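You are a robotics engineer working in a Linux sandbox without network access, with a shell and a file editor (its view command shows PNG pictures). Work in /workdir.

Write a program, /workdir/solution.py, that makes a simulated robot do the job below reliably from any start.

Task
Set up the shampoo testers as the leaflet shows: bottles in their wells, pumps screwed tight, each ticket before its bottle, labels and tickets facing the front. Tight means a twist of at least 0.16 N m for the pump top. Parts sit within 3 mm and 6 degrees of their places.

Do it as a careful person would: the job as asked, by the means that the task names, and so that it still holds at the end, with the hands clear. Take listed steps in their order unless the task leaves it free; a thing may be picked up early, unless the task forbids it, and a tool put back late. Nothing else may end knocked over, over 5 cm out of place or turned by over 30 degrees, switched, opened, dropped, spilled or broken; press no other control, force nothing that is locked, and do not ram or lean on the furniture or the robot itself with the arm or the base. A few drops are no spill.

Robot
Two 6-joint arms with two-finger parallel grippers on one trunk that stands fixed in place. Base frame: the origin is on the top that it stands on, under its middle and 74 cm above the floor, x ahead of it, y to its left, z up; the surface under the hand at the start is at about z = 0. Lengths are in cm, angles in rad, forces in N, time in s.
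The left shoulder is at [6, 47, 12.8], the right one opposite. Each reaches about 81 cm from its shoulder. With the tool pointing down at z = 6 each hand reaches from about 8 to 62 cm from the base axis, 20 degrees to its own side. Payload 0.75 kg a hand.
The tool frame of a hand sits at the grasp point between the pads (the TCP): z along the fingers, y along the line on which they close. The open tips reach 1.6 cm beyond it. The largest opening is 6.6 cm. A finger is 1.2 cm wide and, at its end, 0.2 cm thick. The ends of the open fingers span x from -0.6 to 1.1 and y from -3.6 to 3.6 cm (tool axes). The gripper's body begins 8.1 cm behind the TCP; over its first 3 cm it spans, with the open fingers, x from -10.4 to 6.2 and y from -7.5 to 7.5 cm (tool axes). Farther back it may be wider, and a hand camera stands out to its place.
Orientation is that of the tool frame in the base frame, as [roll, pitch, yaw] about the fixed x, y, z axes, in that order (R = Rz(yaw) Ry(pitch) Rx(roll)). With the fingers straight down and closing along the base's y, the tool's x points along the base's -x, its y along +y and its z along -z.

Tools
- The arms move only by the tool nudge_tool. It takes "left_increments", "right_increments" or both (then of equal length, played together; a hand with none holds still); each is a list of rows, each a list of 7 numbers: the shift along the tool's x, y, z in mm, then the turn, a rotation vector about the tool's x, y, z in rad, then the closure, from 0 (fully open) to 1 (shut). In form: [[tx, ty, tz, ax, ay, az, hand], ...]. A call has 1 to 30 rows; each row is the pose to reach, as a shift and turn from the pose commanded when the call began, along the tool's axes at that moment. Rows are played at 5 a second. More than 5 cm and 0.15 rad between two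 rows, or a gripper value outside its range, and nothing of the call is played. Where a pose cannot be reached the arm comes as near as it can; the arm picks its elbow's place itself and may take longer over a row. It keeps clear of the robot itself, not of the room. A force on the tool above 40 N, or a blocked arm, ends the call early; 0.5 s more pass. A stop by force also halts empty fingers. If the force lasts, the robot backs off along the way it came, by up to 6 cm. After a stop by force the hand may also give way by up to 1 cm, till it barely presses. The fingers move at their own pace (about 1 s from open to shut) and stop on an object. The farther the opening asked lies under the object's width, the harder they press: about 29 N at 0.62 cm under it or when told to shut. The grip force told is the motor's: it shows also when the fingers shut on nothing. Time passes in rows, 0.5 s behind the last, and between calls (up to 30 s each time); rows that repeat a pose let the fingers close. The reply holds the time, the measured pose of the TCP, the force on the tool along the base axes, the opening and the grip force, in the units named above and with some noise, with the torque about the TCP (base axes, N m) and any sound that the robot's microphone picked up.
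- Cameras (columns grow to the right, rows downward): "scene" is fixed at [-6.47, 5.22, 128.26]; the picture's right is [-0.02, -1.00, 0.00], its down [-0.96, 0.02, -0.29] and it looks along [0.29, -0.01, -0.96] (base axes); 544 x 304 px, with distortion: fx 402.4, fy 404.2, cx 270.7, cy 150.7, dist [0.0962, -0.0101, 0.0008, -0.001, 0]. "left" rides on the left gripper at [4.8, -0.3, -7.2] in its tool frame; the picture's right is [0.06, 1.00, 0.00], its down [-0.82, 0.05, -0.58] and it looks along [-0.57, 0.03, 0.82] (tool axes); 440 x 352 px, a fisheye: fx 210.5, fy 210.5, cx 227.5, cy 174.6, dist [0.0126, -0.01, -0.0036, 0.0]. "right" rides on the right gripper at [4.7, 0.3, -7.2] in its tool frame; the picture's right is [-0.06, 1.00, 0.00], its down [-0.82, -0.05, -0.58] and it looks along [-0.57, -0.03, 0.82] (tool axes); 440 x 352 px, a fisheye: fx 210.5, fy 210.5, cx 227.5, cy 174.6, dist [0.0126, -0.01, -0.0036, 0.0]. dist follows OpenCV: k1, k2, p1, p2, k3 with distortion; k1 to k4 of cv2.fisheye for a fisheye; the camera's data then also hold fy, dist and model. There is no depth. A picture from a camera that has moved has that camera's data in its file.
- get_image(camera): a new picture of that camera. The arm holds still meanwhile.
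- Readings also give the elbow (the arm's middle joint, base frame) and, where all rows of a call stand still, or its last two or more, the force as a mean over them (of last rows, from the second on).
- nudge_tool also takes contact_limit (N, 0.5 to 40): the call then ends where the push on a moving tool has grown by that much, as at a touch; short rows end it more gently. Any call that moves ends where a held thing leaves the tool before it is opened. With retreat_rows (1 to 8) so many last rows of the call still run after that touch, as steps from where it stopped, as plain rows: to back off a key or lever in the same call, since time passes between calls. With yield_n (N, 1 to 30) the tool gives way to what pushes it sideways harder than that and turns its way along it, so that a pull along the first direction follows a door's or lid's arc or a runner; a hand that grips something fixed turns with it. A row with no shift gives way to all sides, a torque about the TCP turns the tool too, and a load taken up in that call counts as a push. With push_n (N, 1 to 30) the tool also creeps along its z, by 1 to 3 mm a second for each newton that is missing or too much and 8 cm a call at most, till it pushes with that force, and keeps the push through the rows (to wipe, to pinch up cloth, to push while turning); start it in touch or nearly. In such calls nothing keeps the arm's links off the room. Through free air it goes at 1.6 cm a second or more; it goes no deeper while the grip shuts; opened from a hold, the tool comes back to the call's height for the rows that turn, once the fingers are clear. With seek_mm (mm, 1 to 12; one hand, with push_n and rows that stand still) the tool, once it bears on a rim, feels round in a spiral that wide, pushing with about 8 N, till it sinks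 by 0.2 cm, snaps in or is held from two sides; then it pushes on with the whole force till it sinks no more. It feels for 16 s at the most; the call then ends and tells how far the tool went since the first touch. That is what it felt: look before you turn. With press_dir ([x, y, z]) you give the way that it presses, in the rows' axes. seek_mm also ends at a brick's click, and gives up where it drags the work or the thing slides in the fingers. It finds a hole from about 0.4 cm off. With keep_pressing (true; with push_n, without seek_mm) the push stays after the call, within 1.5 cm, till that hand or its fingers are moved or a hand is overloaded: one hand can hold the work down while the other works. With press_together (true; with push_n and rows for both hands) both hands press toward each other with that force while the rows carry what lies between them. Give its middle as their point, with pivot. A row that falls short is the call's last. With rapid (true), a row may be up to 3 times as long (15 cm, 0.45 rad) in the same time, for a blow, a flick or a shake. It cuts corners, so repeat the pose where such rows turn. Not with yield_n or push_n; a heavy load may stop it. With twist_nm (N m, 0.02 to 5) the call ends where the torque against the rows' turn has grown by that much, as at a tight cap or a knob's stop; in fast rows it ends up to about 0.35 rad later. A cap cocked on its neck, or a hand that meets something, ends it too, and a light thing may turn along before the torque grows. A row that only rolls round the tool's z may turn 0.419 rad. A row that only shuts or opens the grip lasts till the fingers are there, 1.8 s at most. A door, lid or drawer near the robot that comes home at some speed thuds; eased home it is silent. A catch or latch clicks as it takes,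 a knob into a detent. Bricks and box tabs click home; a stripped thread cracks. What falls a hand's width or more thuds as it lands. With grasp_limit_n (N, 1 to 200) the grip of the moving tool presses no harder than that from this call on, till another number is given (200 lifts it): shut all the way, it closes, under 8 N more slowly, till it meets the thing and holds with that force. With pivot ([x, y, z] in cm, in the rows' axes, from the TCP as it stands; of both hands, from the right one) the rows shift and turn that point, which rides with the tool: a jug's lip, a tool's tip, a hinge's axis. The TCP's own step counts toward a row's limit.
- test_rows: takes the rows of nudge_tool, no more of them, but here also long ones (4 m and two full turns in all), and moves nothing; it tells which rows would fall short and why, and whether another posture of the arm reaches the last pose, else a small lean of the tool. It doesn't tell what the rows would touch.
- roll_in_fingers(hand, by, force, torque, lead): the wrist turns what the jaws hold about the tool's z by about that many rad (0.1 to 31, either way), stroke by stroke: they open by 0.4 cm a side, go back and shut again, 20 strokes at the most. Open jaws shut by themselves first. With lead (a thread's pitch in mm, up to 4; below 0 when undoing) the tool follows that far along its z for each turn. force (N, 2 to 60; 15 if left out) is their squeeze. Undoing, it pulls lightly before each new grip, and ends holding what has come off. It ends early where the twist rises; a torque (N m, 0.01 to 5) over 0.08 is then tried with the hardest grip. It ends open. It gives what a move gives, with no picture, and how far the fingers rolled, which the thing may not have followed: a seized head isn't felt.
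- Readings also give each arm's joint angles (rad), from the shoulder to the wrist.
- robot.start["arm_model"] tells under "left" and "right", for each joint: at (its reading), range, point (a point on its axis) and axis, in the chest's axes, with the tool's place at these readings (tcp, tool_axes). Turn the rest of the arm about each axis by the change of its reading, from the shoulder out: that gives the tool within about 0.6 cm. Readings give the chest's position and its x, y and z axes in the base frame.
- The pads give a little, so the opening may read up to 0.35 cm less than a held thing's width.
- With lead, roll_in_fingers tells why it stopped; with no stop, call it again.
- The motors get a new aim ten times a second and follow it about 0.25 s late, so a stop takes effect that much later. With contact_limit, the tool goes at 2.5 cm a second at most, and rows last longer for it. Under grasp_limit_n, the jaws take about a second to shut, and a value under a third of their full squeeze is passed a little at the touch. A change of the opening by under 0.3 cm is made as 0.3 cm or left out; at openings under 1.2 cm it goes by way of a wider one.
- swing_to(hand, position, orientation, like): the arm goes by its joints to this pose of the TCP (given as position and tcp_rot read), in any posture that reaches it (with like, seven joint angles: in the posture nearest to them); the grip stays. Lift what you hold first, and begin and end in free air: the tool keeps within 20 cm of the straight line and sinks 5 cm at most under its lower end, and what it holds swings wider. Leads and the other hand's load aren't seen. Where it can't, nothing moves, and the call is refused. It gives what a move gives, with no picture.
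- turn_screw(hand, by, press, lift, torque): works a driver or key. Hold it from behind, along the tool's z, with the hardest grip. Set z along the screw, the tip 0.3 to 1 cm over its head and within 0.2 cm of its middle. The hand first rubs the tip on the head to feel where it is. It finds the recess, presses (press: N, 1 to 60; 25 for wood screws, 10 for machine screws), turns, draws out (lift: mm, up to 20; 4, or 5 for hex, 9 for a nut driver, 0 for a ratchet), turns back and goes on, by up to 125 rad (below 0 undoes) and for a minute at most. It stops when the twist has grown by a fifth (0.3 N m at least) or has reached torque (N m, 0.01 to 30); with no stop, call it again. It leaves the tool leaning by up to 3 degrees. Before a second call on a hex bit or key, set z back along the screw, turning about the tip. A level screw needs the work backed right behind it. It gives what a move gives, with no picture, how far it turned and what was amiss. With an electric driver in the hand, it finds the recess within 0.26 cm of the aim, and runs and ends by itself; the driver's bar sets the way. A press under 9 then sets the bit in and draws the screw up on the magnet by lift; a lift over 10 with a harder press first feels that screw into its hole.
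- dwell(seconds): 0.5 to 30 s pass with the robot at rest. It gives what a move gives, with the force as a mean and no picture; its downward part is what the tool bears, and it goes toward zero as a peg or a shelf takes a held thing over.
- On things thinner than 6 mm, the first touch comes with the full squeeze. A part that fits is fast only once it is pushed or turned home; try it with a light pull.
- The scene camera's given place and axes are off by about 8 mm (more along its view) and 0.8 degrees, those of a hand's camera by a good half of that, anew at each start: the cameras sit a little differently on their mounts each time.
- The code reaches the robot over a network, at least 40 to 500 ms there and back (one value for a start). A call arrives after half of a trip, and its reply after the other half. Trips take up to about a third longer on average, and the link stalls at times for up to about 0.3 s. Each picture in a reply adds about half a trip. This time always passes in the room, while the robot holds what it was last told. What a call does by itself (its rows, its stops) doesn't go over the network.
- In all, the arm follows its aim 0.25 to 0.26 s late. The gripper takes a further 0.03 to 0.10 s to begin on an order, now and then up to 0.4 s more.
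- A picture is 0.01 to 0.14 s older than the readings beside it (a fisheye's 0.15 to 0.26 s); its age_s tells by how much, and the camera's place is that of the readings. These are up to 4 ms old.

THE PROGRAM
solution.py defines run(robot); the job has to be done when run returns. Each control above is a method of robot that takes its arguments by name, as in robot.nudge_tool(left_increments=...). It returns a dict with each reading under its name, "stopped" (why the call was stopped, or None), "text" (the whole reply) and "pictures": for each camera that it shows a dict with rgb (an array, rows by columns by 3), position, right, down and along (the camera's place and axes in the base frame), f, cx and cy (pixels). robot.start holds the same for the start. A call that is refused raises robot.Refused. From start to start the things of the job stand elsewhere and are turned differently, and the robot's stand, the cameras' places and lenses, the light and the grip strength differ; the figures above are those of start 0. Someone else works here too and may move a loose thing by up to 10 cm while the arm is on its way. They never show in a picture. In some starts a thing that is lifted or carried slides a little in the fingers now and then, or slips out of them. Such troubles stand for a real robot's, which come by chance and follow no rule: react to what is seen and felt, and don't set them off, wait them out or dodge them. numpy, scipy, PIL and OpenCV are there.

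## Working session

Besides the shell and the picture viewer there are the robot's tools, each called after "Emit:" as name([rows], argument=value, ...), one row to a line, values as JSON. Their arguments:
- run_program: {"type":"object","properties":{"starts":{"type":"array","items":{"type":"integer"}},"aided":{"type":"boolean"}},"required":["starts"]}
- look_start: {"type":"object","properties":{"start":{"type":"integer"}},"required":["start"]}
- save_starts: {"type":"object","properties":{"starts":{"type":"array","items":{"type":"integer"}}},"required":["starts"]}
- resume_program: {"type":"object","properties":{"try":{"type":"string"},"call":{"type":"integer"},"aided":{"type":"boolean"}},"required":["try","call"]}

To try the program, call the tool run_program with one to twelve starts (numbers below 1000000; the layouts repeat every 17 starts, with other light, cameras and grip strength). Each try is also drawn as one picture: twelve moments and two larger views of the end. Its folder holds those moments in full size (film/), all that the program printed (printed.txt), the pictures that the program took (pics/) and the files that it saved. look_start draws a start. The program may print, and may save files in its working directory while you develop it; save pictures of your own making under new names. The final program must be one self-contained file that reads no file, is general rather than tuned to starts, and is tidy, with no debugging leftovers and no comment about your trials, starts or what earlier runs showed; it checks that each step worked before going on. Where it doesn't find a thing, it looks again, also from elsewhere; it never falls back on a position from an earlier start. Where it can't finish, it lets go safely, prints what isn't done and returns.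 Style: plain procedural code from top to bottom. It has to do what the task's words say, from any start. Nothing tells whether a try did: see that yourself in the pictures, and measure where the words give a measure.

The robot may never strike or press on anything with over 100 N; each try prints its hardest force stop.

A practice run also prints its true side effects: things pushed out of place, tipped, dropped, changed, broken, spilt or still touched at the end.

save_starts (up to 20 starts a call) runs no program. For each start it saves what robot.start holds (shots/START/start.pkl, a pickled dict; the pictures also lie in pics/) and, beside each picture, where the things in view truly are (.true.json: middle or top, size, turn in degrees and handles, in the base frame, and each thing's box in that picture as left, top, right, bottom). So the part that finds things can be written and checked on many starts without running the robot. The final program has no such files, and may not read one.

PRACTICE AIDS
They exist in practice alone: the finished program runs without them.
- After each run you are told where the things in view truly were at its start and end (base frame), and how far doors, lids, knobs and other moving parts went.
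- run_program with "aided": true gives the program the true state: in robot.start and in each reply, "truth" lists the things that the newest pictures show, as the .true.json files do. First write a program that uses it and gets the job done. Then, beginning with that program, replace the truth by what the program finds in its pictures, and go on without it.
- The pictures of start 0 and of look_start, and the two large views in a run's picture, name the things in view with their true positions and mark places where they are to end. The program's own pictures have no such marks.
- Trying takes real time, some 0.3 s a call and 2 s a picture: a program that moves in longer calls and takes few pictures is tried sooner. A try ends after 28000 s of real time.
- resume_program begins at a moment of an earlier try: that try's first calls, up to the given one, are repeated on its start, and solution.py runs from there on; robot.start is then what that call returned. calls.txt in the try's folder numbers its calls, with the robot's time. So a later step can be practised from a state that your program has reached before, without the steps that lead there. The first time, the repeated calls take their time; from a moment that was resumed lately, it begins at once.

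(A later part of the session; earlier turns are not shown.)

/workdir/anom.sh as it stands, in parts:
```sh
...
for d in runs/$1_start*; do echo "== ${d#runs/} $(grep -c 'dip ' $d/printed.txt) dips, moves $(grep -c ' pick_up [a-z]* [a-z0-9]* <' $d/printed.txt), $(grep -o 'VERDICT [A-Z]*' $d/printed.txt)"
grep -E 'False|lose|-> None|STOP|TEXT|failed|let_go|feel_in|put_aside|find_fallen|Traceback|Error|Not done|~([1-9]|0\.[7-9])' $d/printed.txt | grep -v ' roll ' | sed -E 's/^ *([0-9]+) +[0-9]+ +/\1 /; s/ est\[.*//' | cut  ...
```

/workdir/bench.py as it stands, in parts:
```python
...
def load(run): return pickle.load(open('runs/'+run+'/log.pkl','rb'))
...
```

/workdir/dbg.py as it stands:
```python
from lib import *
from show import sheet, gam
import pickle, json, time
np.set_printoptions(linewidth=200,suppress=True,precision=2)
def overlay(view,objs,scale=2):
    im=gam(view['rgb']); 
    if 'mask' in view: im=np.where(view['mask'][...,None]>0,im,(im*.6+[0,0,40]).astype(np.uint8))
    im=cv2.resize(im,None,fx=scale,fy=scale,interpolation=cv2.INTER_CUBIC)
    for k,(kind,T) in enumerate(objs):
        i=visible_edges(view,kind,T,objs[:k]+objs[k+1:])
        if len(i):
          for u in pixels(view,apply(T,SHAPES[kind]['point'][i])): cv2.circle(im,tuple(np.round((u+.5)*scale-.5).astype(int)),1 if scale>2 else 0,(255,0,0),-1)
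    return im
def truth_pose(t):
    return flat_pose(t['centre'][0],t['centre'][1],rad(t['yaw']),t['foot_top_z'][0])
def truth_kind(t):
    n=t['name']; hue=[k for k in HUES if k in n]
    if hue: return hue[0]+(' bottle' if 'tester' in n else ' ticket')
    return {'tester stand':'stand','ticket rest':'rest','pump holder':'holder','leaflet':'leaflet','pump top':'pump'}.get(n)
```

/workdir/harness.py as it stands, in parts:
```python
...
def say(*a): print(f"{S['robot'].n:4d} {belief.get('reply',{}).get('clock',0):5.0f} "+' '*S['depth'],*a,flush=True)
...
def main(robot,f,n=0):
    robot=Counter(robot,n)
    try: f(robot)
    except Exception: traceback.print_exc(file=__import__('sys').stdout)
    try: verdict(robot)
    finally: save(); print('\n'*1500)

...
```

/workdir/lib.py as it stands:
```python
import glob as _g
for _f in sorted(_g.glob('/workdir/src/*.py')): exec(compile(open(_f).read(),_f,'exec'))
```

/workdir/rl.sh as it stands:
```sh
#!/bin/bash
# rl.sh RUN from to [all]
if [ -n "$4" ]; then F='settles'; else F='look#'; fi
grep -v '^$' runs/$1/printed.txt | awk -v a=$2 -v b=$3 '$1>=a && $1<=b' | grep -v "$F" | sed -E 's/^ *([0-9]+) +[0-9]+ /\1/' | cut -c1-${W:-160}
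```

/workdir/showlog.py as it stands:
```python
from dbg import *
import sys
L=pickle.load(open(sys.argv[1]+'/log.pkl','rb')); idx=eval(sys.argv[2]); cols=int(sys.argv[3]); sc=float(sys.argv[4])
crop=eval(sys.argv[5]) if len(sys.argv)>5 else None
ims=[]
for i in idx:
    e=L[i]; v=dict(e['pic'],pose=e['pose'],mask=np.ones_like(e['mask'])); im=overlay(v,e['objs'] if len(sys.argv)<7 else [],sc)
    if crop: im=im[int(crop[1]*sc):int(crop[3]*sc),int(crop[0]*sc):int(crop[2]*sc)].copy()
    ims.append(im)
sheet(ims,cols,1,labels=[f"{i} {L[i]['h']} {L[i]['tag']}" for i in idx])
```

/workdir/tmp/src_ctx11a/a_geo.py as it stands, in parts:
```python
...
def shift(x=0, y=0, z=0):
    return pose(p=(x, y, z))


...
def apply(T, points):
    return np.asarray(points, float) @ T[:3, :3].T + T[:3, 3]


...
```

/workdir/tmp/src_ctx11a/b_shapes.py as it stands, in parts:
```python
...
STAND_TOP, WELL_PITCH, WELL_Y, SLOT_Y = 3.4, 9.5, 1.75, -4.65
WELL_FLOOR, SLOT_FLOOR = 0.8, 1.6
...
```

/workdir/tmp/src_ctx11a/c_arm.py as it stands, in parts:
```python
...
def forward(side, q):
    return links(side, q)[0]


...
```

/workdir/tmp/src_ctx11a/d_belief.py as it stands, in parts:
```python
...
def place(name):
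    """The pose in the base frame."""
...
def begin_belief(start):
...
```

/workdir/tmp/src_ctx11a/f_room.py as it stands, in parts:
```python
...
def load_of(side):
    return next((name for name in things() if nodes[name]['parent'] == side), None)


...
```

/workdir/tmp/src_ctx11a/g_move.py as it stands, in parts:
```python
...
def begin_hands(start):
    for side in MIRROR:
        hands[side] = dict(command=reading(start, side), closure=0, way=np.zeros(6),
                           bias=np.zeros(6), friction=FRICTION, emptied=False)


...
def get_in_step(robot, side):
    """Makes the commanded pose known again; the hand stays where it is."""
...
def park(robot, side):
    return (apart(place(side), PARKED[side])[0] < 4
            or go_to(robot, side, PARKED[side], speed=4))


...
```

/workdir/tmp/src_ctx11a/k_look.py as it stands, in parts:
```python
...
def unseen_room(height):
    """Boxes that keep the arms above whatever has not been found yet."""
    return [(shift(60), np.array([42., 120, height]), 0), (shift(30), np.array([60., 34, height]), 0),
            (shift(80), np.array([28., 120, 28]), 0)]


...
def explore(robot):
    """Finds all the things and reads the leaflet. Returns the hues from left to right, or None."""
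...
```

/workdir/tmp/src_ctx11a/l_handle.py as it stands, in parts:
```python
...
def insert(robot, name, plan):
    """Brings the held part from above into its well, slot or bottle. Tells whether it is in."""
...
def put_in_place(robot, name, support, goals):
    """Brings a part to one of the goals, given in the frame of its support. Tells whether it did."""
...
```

```bash
cd /workdir && sed -n 483,493p runs/056_start122/calls.txt | cut -c1-260; python - <<'E'
import pickle,numpy as np,sys
sys.path.insert(0,'/workdir')
from lib import *
np.set_printoptions(precision=2,suppress=True,linewidth=180)
M=pickle.load(open('runs/056_start122/moves.pkl','rb'))
for e in M:
    if 478<=e['n']<=492: print(e['n'],e['who'][:3],'F',e['F'],'cmd',forward(e['side'],e['cmd'][-1])[:3,3],'after',forward(e['side'],e['after'])[:3,3],e['after'],bool(e['stopped']))
E
python showlog.py runs/056_start122 77,78,79 3 1.3
```

```text
483 996.1 s nudge_tool
484 997.2 s dwell
485 997.4 s get_image
486 1000.3 s nudge_tool
487 1001.1 s swing_to
488 1002.4 s nudge_tool
489 1004.0 s nudge_tool
490 1005.8 s nudge_tool
491 1007.0 s dwell
492 1007.1 s get_image
493 1016.2 s nudge_tool
478 ['play', 'go_to', 'go_'] F [1.3, 0.6, 1.9] cmd [ 12.16 -27.06   7.32] after [ 12.19 -27.22   7.02] [ 1.49 -0.62  2.73 -0.37  0.69  1.38] False
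481 ['play', 'slide', 'reach'] F [-0.9, 1.3, 1.5] cmd [ 12.89 -26.2    4.78] after [ 12.82 -26.27   4.51] [ 1.43 -0.49  2.77 -0.4   0.51  1.34] False
482 ['settle', 'settle_', 'reach'] F [0.8, -0.6, -2.5] cmd [ 12.91 -25.51   5.74] after [ 12.89 -26.16   4.71] [ 1.42 -0.5   2.77 -0.4   0.5   1.35] False
485 ['play', 'slide', 'reach'] F [0.0, -0.3, 2.8] cmd [ 13.33 -25.4    2.42] after [ 13.16 -25.57   2.44] [ 1.4  -0.37  2.78 -0.48  0.37  1.4 ] True
487 ['settle', 'settle_', 'reach'] F [0.2, -2.4, -1.3] cmd [ 13.53 -24.63   3.23] after [ 13.36 -25.28   2.7 ] [ 1.39 -0.37  2.77 -0.48  0.38  1.41] False
488 ['set_opening', 'pick_up', 'g'] F [-1.1, -1.3, 0.4] cmd [ 13.53 -24.63   3.23] after [ 13.32 -25.26   2.71] [ 1.39 -0.37  2.77 -0.47  0.37  1.41] False
489 ['play', 'slide', 'pick_up'] F [0.3, -1.0, -3.3] cmd [ 13.61 -24.64   5.59] after [ 13.43 -25.33   4.95] [ 1.39 -0.47  2.74 -0.37  0.49  1.3 ] False
492 ['play', 'go_to', 'go_'] F [-5.6, -3.3, -1.2] cmd [30.36 -6.9  23.85] after [30.08 -6.92 22.79] [0.63 0.43 1.37 1.13 1.68 1.26] False
```

View /workdir/tmp/a.png

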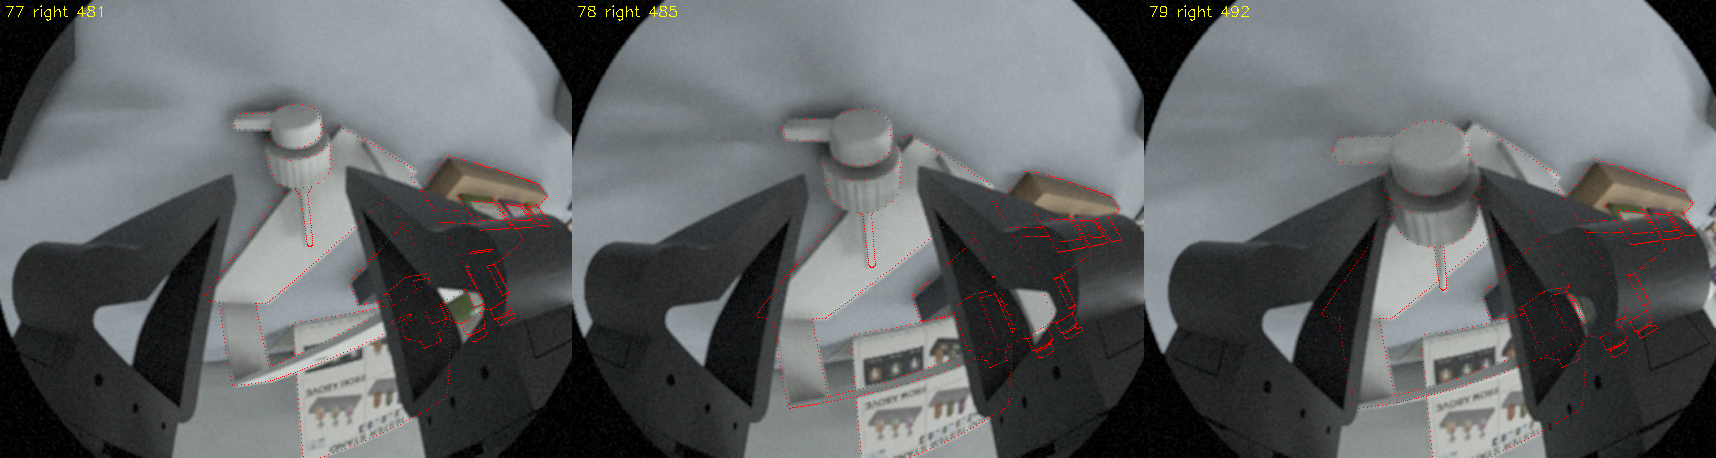

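```bash
cd /workdir && cat src/f_room.py src/c_arm.py
```

```text
# ---------------------------------------------------------------- free room and paths
# A path is a list of joint vectors. Obstacles are boxes with rounded upright edges.

ROBOT_BOXES = [(shift(*centre), np.array([r, r, height]), r) for centre, r, height in [
    ((0, 0, 0), 4.5, 120), ((0, 0, 0), 5.5, 5), ((6, 47, 0), 11, 2.5), ((6, -47, 0), 11, 2.5),
    ((6, 47, 0), 7, 8), ((6, -47, 0), 7, 8)]]
PARKED = {side: pose(DOWN, (20, -45 * MIRROR[side], 27)) for side in MIRROR}


def room_of(boxes):
    frames, half, rounding = (np.array(column) for column in zip(*boxes))
    half[:, :2] -= rounding[:, None]
    return dict(back=inv(frames)[:, :3], half=half, rounding=rounding)


OWN_BASE = {side: room_of([(shift(*SHOULDER[side][:2]), [8.6, 8.6, 4.6], 8.6)]) for side in MIRROR}


def boxes_of(names):
    return [(place(name) @ local, half, r) for name in names
            for local, half, r in SHAPES[nodes[name]['kind']]['boxes']]


def obstacles(side, but=(), other_parked=True):
    """All that this arm could meet, but for the named things and what it holds itself."""
    boxes = ROBOT_BOXES + belief['clutter'] + boxes_of(
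        name for name in things() if name not in but and nodes[name]['parent'] != side)
    other = OTHER[side]
    if other_parked:
        arm = arm_spheres(other, inverse(other, PARKED[other]), FULL_OPENING)[-14:]
    else:
        arm = arm_spheres(other, true_joints(other), nodes[other + ' arm']['opening'])
    return dict(room_of(boxes), arm=arm)


def gaps(spheres, room):
    """The distance of each sphere from the nearest box."""
    local = room['back'][:, :, :3] @ spheres[:, :3].T + room['back'][:, :, 3:]
    x, y, z = (abs(local) - room['half'][:, :, None]).transpose(1, 0, 2)
    across = (np.hypot(np.maximum(x, 0), np.maximum(y, 0)) + np.minimum(np.maximum(x, y), 0)
              - room['rounding'][:, None])
    distance = (np.hypot(np.maximum(across, 0), np.maximum(z, 0))
                + np.minimum(np.maximum(across, z), 0))
    return distance.min(0) - spheres[:, 3]


FILLINGS = {
    'pump': np.array([[0, 0, z, .2] for z in np.linspace(TUBE_TIP + .2, -2, 8)]
                     + [[0, 0, -1, .46], [0, 0, .9, 1.55], [0, 0, 2.4, 1.15], [0, -2.6, 2.9, .35]]),
    'bottle': np.array([[x, y, z, 1] for x in (-1.16, 1.16) for y in (-1.16, 1.16)
                        for z in (1, 2.7, 4.4, 6, 7.6)] + [[0, 0, 9.4, 1.1]]),
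    'ticket': np.array([[x, 0, z, .15] for x in np.linspace(-2.85, 2.85, 7)
                        for z in np.linspace(.15, 5.05, 6)])}


def family(name):
    return next(word for word in FILLINGS if word in name)


def filling(name, T):
    """Spheres that fill a part in this pose."""
    spheres = FILLINGS[family(name)]
    return np.c_[apply(T, spheres[:, :3]), spheres[:, 3]]


def load_of(side):
    return next((name for name in things() if nodes[name]['parent'] == side), None)


def load_spheres(side):
    """The held thing's spheres in the tool's frame, or None."""
    name = load_of(side)
    return filling(name, nodes[name]['T']) if name else None


def sphere_gap(A, B):
    return (norm(A[:, None, :3] - B[:, :3], axis=2) - A[:, 3:] - B[:, 3]).min()


def clearance(side, q, opening, room, load=None):
    """The least gap round the arm. Fingertips and load may come close to the top."""
    spheres, tips = arm_spheres(side, q, opening), 2 * len(FINGER_SPHERES)
    least = min(gaps(spheres[:-10], OWN_BASE[side]).min() - 4.3,
                sphere_gap(spheres[:-10], spheres[-5:] * [1, 1, 1, 0]) - 6.2)
    spheres = np.delete(spheres, -5, 0)
    spheres[tips:, 3] += 0.4
    low = spheres[:, 2] - spheres[:, 3]
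    least = min(least, 5 * low[:tips].min(), low[tips:].min(), sphere_gap(spheres, room['arm']) - 4)
    if load is not None:
        load = np.c_[apply(forward(side, q), load[:, :3]), load[:, 3]]
        least = min(least, (load[:, 2] - load[:, 3]).min() + 1)
        spheres = np.r_[spheres, load]
    return min(gaps(spheres, room).min(), least)


def within_range(path):
    """No joint gets out of its range, or farther out of it than it begins."""
    return min(joint_room(q) for q in path) >= min(0, joint_room(path[0]) - .01)


def path_is_clear(side, path, opening, room, load, margin):
    """The margin is eased at an end of the path that lies nearer than that to something."""
    if not within_range(path):
        return False
    ends = [clearance(side, path[k], opening, room, load) for k in (0, -1)]
    lowest = min(forward(side, path[k])[2, 3] for k in (0, -1)) - .5
    for k in np.random.default_rng(0).permutation(len(path)):
        need = min(margin, ends[0] - .15 + .12 * k, ends[1] - .15 + .12 * (len(path) - 1 - k))
        if (clearance(side, path[k], opening, room, load) < need
                or forward(side, path[k])[2, 3] < min(lowest, 15)):
            return False
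    return True


def joint_line(*postures):
    path = [postures[0]]
    for a, b in zip(postures, postures[1:]):
        path += list(np.linspace(a, b, 2 + int(abs((b - a) * [1, 1, .8, .5, .5, .3]).max() / .03)))[1:]
    return path


def straight(side, A, B):
    distance, angle = apart(A, B)
    return [inverse(side, between(A, B, s))
            for s in np.linspace(0, 1, 2 + int(max(distance / 1.2, angle / .08)))]


def is_smooth(path):
    path = np.array(path)
    return not np.isnan(path).any() and abs(np.diff(path, axis=0)).max() < .5


def level_carry(side, A, B, long_way):
    """A path on which the tool turns about the vertical alone, so that a load stays upright."""
    angle = yaw_of(B @ inv(A))
    angle -= long_way * 2 * np.pi * np.sign(angle)
    end = pose(rz(angle) @ A[:3, :3], B[:3, 3])
    count = 2 + int(max(norm(B[:3, 3] - A[:3, 3]) / 1.5, abs(angle) / .08))
    return [inverse(side, pose(between(end, B, s)[:3, :3] @ end[:3, :3].T @ rz(s * angle) @ A[:3, :3],
                               A[:3, 3] + s * (B[:3, 3] - A[:3, 3])))
            for s in np.linspace(0, 1, count)]


def ways_out(side, q, rises):
    """Paths that lead away from a posture: up, back and up, or first sideways with these rises."""
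    T = forward(side, q)
    inward = unit((SHOULDER[side] - T[:3, 3]) * [1, 1, 0])
    moves = [(T, height) for height in (4, 9, 15, 21)]
    if T[2, 2] > -.97:
        moves += [(T @ shift(z=-7), height) for height in (0, 7)]
    moves += [(shift(*rz(way) @ [7, 0, rise]) @ T, 15.5 - rise)
              for rise in rises for way in rad(np.arange(0, 360, 45))]
    paths = [[q]]
    for corner, height in moves:
        for lean in (0, .3, .7, 1.2):
            path = straight(side, T, corner)[:-1] + straight(
                side, corner, shift(*height * (lean * inward + [0, 0, 1])) @ corner)[1:]
            if is_smooth(path) and within_range(path):
                paths.append(path)
                break
    return paths


def find_path(side, a, b, opening, room, load, upright, cramped=False):
    """A clear path between two postures, or None."""
    def crossings(p, q):
        if upright:
            return [level_carry(side, forward(side, p), forward(side, q), way) for way in (0, 1)]
        high = np.r_[(p[0] + q[0]) / 2, -.1, 1.45, 0, 1.5, (p[5] + q[5]) / 2]
        drawn_in = [np.r_[end[0], -.5, 1.6, 0, 1.2, end[5]] for end in (p, q)]
        return [joint_line(p, *vias, q) for vias in ([], [high], drawn_in)]

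    rises = (0, 4, 10) if cramped else (1.5,) * int(load is not None and forward(side, a)[2, 3] < 7)
    pairs = sorted(product(ways_out(side, a, rises), ways_out(side, b, ())),
                   key=lambda pair: len(pair[0]) + len(pair[1]))
    for margin in (1.5, .75) if load is None else (2.5, 1.5, .75):
        for up, down in pairs:
            for across in crossings(up[-1], down[-1]):
                path = up[:-1] + across + down[-2::-1]
                if is_smooth(path) and path_is_clear(side, path, opening, room, load, margin):
                    return path
    return None


# ---------------------------------------------------------------- the arms' geometry
# Joints: waist, shoulder, elbow, forearm roll, wrist pitch, wrist roll. The left arm mirrors
# the right one. Only postures with the elbow up and a positive wrist pitch are used.

MIRROR = {'left': -1, 'right': 1}
OTHER = {'left': 'right', 'right': 'left'}
SHOULDER = {'left': np.array([6, 47, 12.8]), 'right': np.array([6, -47, 12.8])}
UPPER_ARM, FOREARM, WRIST_TO_TCP, ELBOW_KINK = 30.594, 30.0, 19.98, 0.1974
JOINT_LOW = np.array([-1.0, -1.35, 0.38, -2.75, 0.22, -2.8])
JOINT_HIGH = np.array([2.2, 1.15, 2.9, 2.75, 2.1, 2.8])
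FULL_OPENING = 6.6
DOWN = ry(np.pi)

# A finger from tip to root: z, half width along x, thickness along y.
FINGER = np.array([[1.6, .55, .25], [-1, 1.35, 1.3], [-4.3, 2.7, 2.45], [-5.6, 2.7, 2.6],
                   [-8, 2, 2.6]])
# Spheres (x, y, z, radius) that fill a finger, and the rest of the hand.
FINGER_SPHERES = np.array([[s * x, y, z, r] for s in (-1, 1) for x, y, z, r in [
    (.4, .12, 1.45, .17), (.48, .25, .85, .28), (.55, .42, .15, .42), (.68, .62, -.8, .62),
    (.95, .85, -2, .85), (1.3, 1.15, -3.5, 1.12), (1.5, 1.35, -5.2, 1.28), (.9, 1.4, -7, 1.3)]])
HAND_SPHERES = np.array(
    [[x, y, -9.1, 1.5] for x in (-.8, .8) for y in np.linspace(-6.3, 6.3, 7)]
    + [[5.2, 0, -7.7, 1.3], [3.3, 0, -8.7, .8], [-1, 0, -11.5, 3.5], [-6, 0, -12.5, 2],
       [-10.4, 0, -11.7, 3.3], [0, 0, -15.5, 4.8], [0, 0, -20, 5.2]])


def links(side, q):
    """The tool's pose, the joints' axes and a point on each axis."""
    m = MIRROR[side]
    waist = rz(m * q[0])
    elbow = SHOULDER[side] + UPPER_ARM * waist @ ry(q[1] + ELBOW_KINK)[:, 2]
    forearm = waist @ ry(q[1] + q[2])
    wrist = elbow + FOREARM * forearm[:, 2]
    rolled = forearm @ rz(m * q[3])
    R = rolled @ ry(q[4]) @ rz(m * q[5])
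    axes = np.array([[0, 0, m], waist[:, 1], waist[:, 1], m * forearm[:, 2], rolled[:, 1],
                     m * R[:, 2]])
    points = np.array([SHOULDER[side], SHOULDER[side], elbow, wrist, wrist, wrist])
    return pose(R, wrist + WRIST_TO_TCP * R[:, 2]), axes, points


def forward(side, q):
    return links(side, q)[0]


def inverse(side, T):
    """The joint angles for a pose of the tool; not-a-number where it is out of reach."""
    m = MIRROR[side]
    wrist = T[:3, 3] - WRIST_TO_TCP * T[:3, 2] - SHOULDER[side]
    cos = (wrist @ wrist - UPPER_ARM ** 2 - FOREARM ** 2) / (2 * UPPER_ARM * FOREARM)
    if abs(cos) > 1:
        return np.full(6, np.nan)
    bend, waist = np.arccos(cos), np.arctan2(wrist[1], wrist[0])
    lean = (np.arctan2(np.hypot(wrist[0], wrist[1]), wrist[2])
            - np.arctan2(FOREARM * np.sin(bend), UPPER_ARM + FOREARM * cos))
    M = (rz(waist) @ ry(lean + bend)).T @ T[:3, :3]
    return np.array([m * waist, lean - ELBOW_KINK, bend + ELBOW_KINK,
                     m * np.arctan2(M[1, 2], M[0, 2]), np.arccos(np.clip(M[2, 2], -1, 1)),
                     m * np.arctan2(M[2, 1], -M[2, 0])])


def joint_room(q):
    """How far the nearest joint is from the end of its range; below 0 if out of reach."""
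    return -1 if np.isnan(q[0]) else np.minimum(q - JOINT_LOW, JOINT_HIGH - q).min()


def hand_spheres(T, opening):
    """Spheres that fill the fingers and the rest of the hand, in this order."""
    finger = FINGER_SPHERES + [0, opening / 2, 0, 0]
    hand = np.concatenate([finger, finger * [1, -1, 1, 1], HAND_SPHERES])
    hand[:, :3] = apply(T, hand[:, :3])
    return hand


def arm_spheres(side, q, opening):
    T, _, points = links(side, q)
    along = np.arange(5)[:, None] / 5
    arm = np.concatenate([points[k] + along * (points[k + 1] - points[k]) for k in (2, 1)])
    radii = [6.5, 5, 3.5, 3.5, 4, 7, 4, 4, 4, 4.5]
    return np.concatenate([hand_spheres(T, opening), np.column_stack([arm, radii])])
```

```bash
cd /workdir && grep -h -B1 '@0.22' runs/056_start*/printed.txt | grep roll | sed -E 's/^ *([0-9]+) +[0-9]+ +/\1 /' | cut -c1-90 | paste - - | awk '{print}' | cut -c1-170 | head -40
```

```text
303 roll 3.30@0.13 did 2.50 True z12.17 Mz-0.08 open2.98 g33.0	305 roll 1.20@0.22 did 0.16 True z12.16 Mz0.0 open2.98 g32.9
462 roll 3.15@0.13 did 0.07 True z12.70 Mz-0.05 open3.0 g32.8	464 roll 1.20@0.22 did 0.08 True z12.71 Mz0.0 open3.0 g33.2
592 roll 3.16@0.13 did 0.30 True z12.11 Mz0.04 open2.98 g32.9	594 roll 1.20@0.22 did 0.06 True z12.11 Mz0.03 open2.98 g32.5
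343 roll 3.30@0.13 did 2.42 True z12.41 Mz0.03 open3.01 g29.6	345 roll 1.20@0.22 did 0.29 True z12.39 Mz0.05 open3.01 g30.1
478 roll 3.30@0.13 did 2.57 True z12.26 Mz-0.05 open2.98 g29.6	480 roll 1.20@0.22 did 0.11 True z12.25 Mz-0.01 open2.98 g29.8
606 roll 3.30@0.13 did 2.64 True z12.38 Mz0.01 open3.01 g30.0	608 roll 1.20@0.22 did 0.15 True z12.37 Mz0.0 open3.01 g30.0
347 roll 3.30@0.13 did 2.87 True z12.33 Mz0.02 open3.0 g32.9	349 roll 1.20@0.22 did 0.10 True z12.33 Mz-0.02 open3.0 g33.5
425 roll 2.81@0.13 did 1.24 True z13.06 Mz-0.01 open3.02 g32.7	426 roll 1.20@0.22 did 1.19 False z12.91 Mz0.09 open3.05 g33.1
491 roll 3.12@0.13 did 0.13 True z11.83 Mz0.0 open3.02 g33.4	493 roll 1.20@0.22 did 0.38 True z11.86 Mz0.01 open2.91 g33.2
628 roll 3.27@0.13 did 0.41 True z11.99 Mz0.01 open2.97 g33.0	630 roll 1.20@0.22 did 0.10 True z11.99 Mz0.02 open2.97 g33.5
308 roll 3.14@0.13 did 0.67 True z12.40 Mz-0.07 open2.99 g29.0	310 roll 1.20@0.22 did 0.09 True z12.44 Mz0.01 open2.99 g29.2
447 roll 3.30@0.13 did 2.44 True z12.33 Mz0.0 open2.99 g29.4	449 roll 1.20@0.22 did 0.14 True z12.32 Mz-0.04 open2.99 g28.5
569 roll 3.25@0.13 did 0.57 True z12.18 Mz0.04 open2.99 g28.4	571 roll 1.20@0.22 did 0.15 True z12.17 Mz-0.01 open2.99 g29.3
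444 roll 3.20@0.13 did 0.16 True z12.16 Mz0.03 open2.99 g26.0	446 roll 1.20@0.22 did 0.09 True z12.16 Mz-0.02 open2.99 g25.5
556 roll 3.30@0.13 did 2.62 True z12.41 Mz-0.01 open3.01 g25.8	558 roll 1.20@0.22 did 0.15 True z12.39 Mz-0.03 open3.01 g26.1
690 roll 3.13@0.13 did 0.33 True z12.30 Mz0.01 open2.99 g25.8	692 roll 1.20@0.22 did 0.33 True z12.20 Mz-0.03 open2.91 g25.4
313 roll 3.30@0.13 did 2.64 True z12.30 Mz0.0 open2.98 g32.6	315 roll 0.96@0.22 did 0.06 True z12.30 Mz-0.02 open2.98 g32.7
463 roll 3.30@0.13 did 2.67 True z12.25 Mz0.0 open2.98 g33.0	465 roll 1.20@0.22 did 0.05 True z12.26 Mz0.01 open2.98 g33.8
576 roll 3.30@0.13 did 2.64 True z12.20 Mz-0.03 open2.98 g34.1	578 roll 1.20@0.22 did 0.36 True z12.19 Mz-0.02 open2.9 g33.1
314 roll 3.30@0.13 did 3.04 True z12.30 Mz0.05 open2.97 g33.0	316 roll 1.20@0.22 did 0.06 True z12.28 Mz0.02 open2.94 g33.1
426 roll 3.30@0.13 did 2.46 True z12.44 Mz-0.02 open3.0 g32.7	428 roll 1.20@0.22 did 0.23 True z12.43 Mz-0.01 open3.0 g33.3
553 roll 3.30@0.13 did 2.80 True z12.45 Mz-0.01 open3.0 g33.3	555 roll 1.20@0.22 did 0.07 True z12.45 Mz0.02 open3.0 g33.2
356 roll 3.30@0.13 did 2.57 True z12.29 Mz-0.01 open2.99 g33.4	358 roll 1.20@0.22 did 0.14 True z12.27 Mz0.0 open2.99 g32.4
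486 roll 3.26@0.13 did 0.89 True z12.33 Mz0.01 open2.99 g32.8	488 roll 1.20@0.22 did 0.10 True z12.31 Mz0.0 open2.99 g33.0
620 roll 3.16@0.13 did 0.35 True z12.47 Mz-0.01 open2.99 g33.5	622 roll 1.20@0.22 did 0.16 True z12.42 Mz0.01 open2.99 g32.8
```

```bash
cd /workdir && ls runs | wc -l; grep -l 'VERDICT' runs/*/printed.txt | wc -l; grep -H 'left the tool' runs/*/printed.txt | cut -c1-150; echo; grep -H 'VERDICT' runs/*/printed.txt | sed -E 's/runs\///; s/\/printed.txt//' | awk '{print $1,$2}' | tr '\n' ';' | sed 's/:VERDICT//g'
```

```text
147
62
runs/017_start0/printed.txt:2.87 lag -0.007 z 12.31 M 0.0 F [-9.78, -14.17, 16.58] 0.0 ['stopped in row 3 (right hand): the held thing left the tool; 
runs/036_start35/printed.txt: 252   485    STOP nudge_tool stopped in row 11 (right hand): the held thing left the tool; the commanded pose is now the
runs/039_start49/printed.txt: 141   327    STOP nudge_tool stopped in row 7 (left hand): the held thing left the tool; the commanded pose is now the m
runs/048_start75/printed.txt: 320   757    STOP nudge_tool stopped in row 8 (left hand): the held thing left the tool; the commanded pose is now the m
runs/048_start75/printed.txt: 585  1337    STOP nudge_tool stopped in row 9 (right hand): the held thing left the tool; the commanded pose is now the 

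035_start34 OK;036_start35 FAIL;036_start36 FAIL;036_start37 FAIL;036_start38 FAIL;036_start39 OK;036_start40 OK;036_start41 OK;036_start42 FAIL;039_start43 FAIL;039_start44 FAIL;039_start45 FAIL;039_start46 FAIL;039_start47 FAIL;039_start48 FAIL;039_start49 FAIL;039_start50 OK;044_start43 OK;045_start51 OK;045_start52 OK;045_start53 FAIL;045_start54 OK;045_start56 OK;045_start58 FAIL;045_start59 OK;045_start60 FAIL;045_start61 OK;045_start62 OK;047_start53 FAIL;047_start55 FAIL;047_start56 FAIL;047_start58 FAIL;047_start59 FAIL;048_start63 OK;048_start64 OK;048_start65 OK;048_start66 OK;048_start67 OK;048_start68 OK;048_start72 OK;048_start75 OK;050_start63 FAIL;051_start54 FAIL;052_start52 FAIL;053_start60 FAIL;054_start68 FAIL;055_start104 OK;055_start110 OK;055_start111 OK;055_start112 OK;055_start113 OK;055_start114 OK;055_start115 OK;055_start116 OK;056_start117 OK;056_start118 OK;056_start119 OK;056_start120 OK;056_start121 OK;056_start122 OK;056_start123 OK;056_start124 OK;
```

```bash
cd /workdir && W=150 ./rl.sh 048_start75 310 375 | head -40; W=150 ./rl.sh 048_start75 575 680 | head -50; W=150 ./rl.sh 039_start49 130 145 | head; W=150 ./rl.sh 036_start35 240 255 | head
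```

```text
319  put_down pump 1 <left tilt80 w3.1 c1.5 final>
320   STOP nudge_tool stopped in row 8 (left hand): the held thing left the tool; the commanded pose is now the measured one
321   go_to failed left [34.73 27.6  22.91] q [ 1.13 -0.16  2.59 -2.02  1.36  2.39]
321  put_down -> False 
321  let_go left 4.60
323   lose pump 1 -> None 
341  recheck_fixtures  -> None 
341  find_fallen pump 1 True 0.80 [49.27 36.25  1.62] [-0.38 -0.93 -0.03] (46s)
341  study pump 1
347  plan_move pump 1 fig bottle -> <left tilt80 w3.1 c1.5 final> (3s)
347  pick_up pump 1 <left tilt80 w3.1 c1.5 final>
359  put_down pump 1 <left tilt80 w3.1 c1.5 final>
372   lower 3.4 -> True 3.03 Fz 2.2
584  put_down pump 3 <right tilt70 w3.1 c2.0 final>
585   STOP nudge_tool stopped in row 9 (right hand): the held thing left the tool; the commanded pose is now the measured one
586   go_to failed right [35.31  9.83 23.28] q [ 1.38  0.97  0.41 -1.16  1.46  1.31]
586  put_down -> False 
586  let_go right 4.60
588   lose pump 3 -> None 
605  recheck_fixtures  -> None 
605  find_fallen pump 3 False 0.44 (35s)
605  find pump 3 -> True (7s)
605  study pump 3
612  plan_move pump 3 almond bottle -> <right tilt80 w3.1 c1.8 final> (6s)
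612  pick_up pump 3 <right tilt80 w3.1 c1.8 final>
626  put_down pump 3 <right tilt80 w3.1 c1.8 final>
643   lower 3.4 -> True 3.17 Fz 1.1
651   settle 0.32 [ 0.31 -0.07  0.01]
656   lower 1.2 -> True 1.14 Fz 0.9
657   lower 0 -> False 0.79 Fz 6.0
662 tighten pump 3
667  see_nozzle True [1.08 0.48 3.  ] [-0.03  0.03  9.96] yaw119 sum0.1 true[yaw117 top14.0 tilt0]
674  roll 2.20@0.13 did 2.20 False z12.83 Mz0.07 open3.0 g32.7
680  see_nozzle True [ 1.23  0.46 -3.  ] [-0.    0.04  9.86] yaw-6 sum2.2 true[yaw-9 top13.9 tilt0]
130 put_in_place olive bottle stand
130  plan_move olive bottle stand -> <left tilt0 w4.3 c0.0 final> 
130  pick_up olive bottle <left tilt0 w4.3 c0.0 final>
141   STOP nudge_tool stopped in row 7 (left hand): the held thing left the tool; the commanded pose is now the measured one
142   let_go left 6.20
144    lose olive bottle -> None 
145  pick_up -> False 
240  put_down pump 1 <right tilt80 w3.1 c1.5 final>
252   STOP nudge_tool stopped in row 11 (right hand): the held thing left the tool; the commanded pose is now the measured one
253   lower 3.4 -> True 3.44 Fz -0.6
```

```bash
cd /workdir && cat > drops.py <<'E'
"""dev only: makes held things fall at random moments, to practise the recovery"""
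import lib, harness, pickle
from lib import *
from harness import say, truth_kind, S
LEFT={}
def inject(seed):
    rng=np.random.default_rng(seed); inner=lib.send
    def send_(robot,side,commands,**o):
        name=load_of(side)
        if name in LEFT and not hands[side]['emptied'] and hands[side]['closure']>.9 and len(commands)>3 and not o:
            k=LEFT[name]
            if k<len(commands)-2:
                del LEFT[name]
                inner(robot,side,commands[:k+1]); p=place(name)[:3,3]; c=hands[side]['closure']; op=nodes[side+' arm']['opening']
                hands[side]['closure']=max(0,1-(op+1.2)/6.6); inner(robot,side,[hands[side]['command']]*4)
                hands[side]['closure']=c; inner(robot,side,[hands[side]['command']]*2)
                hands[side]['emptied']=True; get_in_step(robot,side)
                robot.get_image(camera='scene'); t=[t for t in robot.truth if truth_kind(t)==name]
                B=inv(place('stand'))
                say('DROP',name,'from',apply(B,p),*([ 'to',apply(B,np.array(t[0]['centre'])),'tilt',t[0]['tilt'],'yaw',t[0]['yaw']] if t else ['unseen']))
                return dict(belief['reply'],stopped='the held thing left the tool')
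            LEFT[name]=k-(len(commands)-2)
        return inner(robot,side,commands,**o)
    lib.send=send_
    return rng
def job(bottles=1,tickets=3):
    def f(robot):
        rng=inject(int(abs(robot.start['left_position'][0])*100))
        lib.begin_belief(robot.start); lib.begin_hands(robot.start); belief['clutter']=unseen_room(12)
        for side in MIRROR: lib.get_in_step(robot,side); lib.park(robot,side)
        order=lib.explore(robot); columns={hue:(k-1)*WELL_PITCH for k,hue in enumerate(order)}
        for hue in rng.permutation(order)[:bottles]: LEFT[hue+' bottle']=int(rng.integers(2,32))
        for hue in rng.permutation(order)[:tickets]: LEFT[hue+' ticket']=int(rng.integers(3,36))
        for hue,x in columns.items(): say('RESULT',hue,'bottle',lib.put_in_place(robot,hue+' bottle','stand',[shift(x,WELL_Y,WELL_FLOOR)]))
        for hue,x in columns.items(): say('RESULT',hue,'ticket',lib.put_in_place(robot,hue+' ticket','stand',[shift(x,SLOT_Y,SLOT_FLOOR)]))
        for side in MIRROR: lib.park(robot,side)
    return f
_pm=lib.plan_move
def pm_(name,support,goals):
    pickle.dump((S['robot'].n,nodes,belief,hands,dict(name=name,support=support,goals=goals)),open(f'cp_plan{S["robot"].n}.pkl','wb'))
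    return _pm(name,support,goals)
lib.plan_move=pm_
E
cat > solution.py <<'E'
import sys; sys.path.insert(0,'/workdir')
import harness, lib, drops
def run(robot):
    harness.main(robot, drops.job(1,3))
E
cat src/b_shapes.py | sed -n 1,146p | grep -n -i -E 'ticket|rest|stand|SLOT|WELL' | head -40
python - <<'E'
import pickle,sys
sys.path.insert(0,'/workdir')
from lib import *
for r in ('117','121'):
    M=pickle.load(open(f'runs/056_start{r}/moves.pkl','rb'))
    for name in ('fig bottle','olive bottle','fig ticket','olive ticket'):
        print(name,[(e['who'][1][:5],len(e['cmd'])-2) for e in M if e['load']==name and len(e['cmd'])>3])
E
```

```text
13:STAND_TOP, WELL_PITCH, WELL_Y, SLOT_Y = 3.4, 9.5, 1.75, -4.65
14:WELL_FLOOR, SLOT_FLOOR = 0.8, 1.6
15:BOTTLE_TOP, TICKET_TOP, COLLAR_RADIUS, TUBE_TIP = 10.6, 5.2, 1.58, -8.2
16:REST_PITCH, REST_FLOOR = 7.5, 0.5
107:        'stand': shape(
108:            [block(14.5, 6.2, 0, STAND_TOP, DARKER)]
109:            + [marking(rectangle(2.36, 2.36, STAND_TOP, k * WELL_PITCH, WELL_Y), DARKER)
111:            + [marking(rectangle(3.16, .24, STAND_TOP, k * WELL_PITCH, SLOT_Y), DARKER)
113:        'rest': shape([block(12, 1.97, 0, 2.2, HUES['almond'])]),
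138:        ticket = [block(3, .15, 0, TICKET_TOP, hue, spacing=.2),
139:                  *[marking([[x, -.15, TICKET_TOP], [x, .15, TICKET_TOP]], LIGHTER) for x in (-3, 3)],
142:        shapes[name + ' ticket'], shapes[name + ' card'] = shape(ticket), shape(ticket[:-1])
fig bottle [('slide', 5), ('go_to', 9), ('slide', 5), ('slide', 5), ('slide', 5)]
olive bottle [('slide', 5), ('go_to', 16), ('slide', 5), ('slide', 5), ('slide', 5)]
fig ticket [('slide', 4), ('go_to', 29), ('slide', 5), ('slide', 5), ('slide', 3), ('slide', 4), ('slide', 3), ('slide', 4), ('slide', 5)]
olive ticket [('slide', 4), ('go_to', 7), ('slide', 6), ('slide', 4), ('slide', 4)]
fig bottle [('slide', 5), ('go_to', 12), ('slide', 5), ('slide', 5), ('slide', 5)]
olive bottle [('slide', 5), ('go_to', 18), ('slide', 4), ('slide', 5), ('slide', 5)]
fig ticket [('slide', 4), ('go_to', 8), ('slide', 5), ('slide', 5), ('slide', 3), ('slide', 4), ('slide', 5)]
olive ticket [('slide', 4), ('go_to', 7), ('slide', 5), ('slide', 4), ('slide', 3), ('slide', 4), ('slide', 4), ('slide', 4), ('slide', 4), ('slide', 4), ('slide', 3), ('slide', 4), ('slide', 5)]
```

```bash
cd /workdir && sed -i 's/rng.integers(2,32)/rng.integers(2,24)/; s/rng.integers(3,36)/rng.integers(3,24)/' drops.py && python -c "import solution"
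```

```text
(no output)
```

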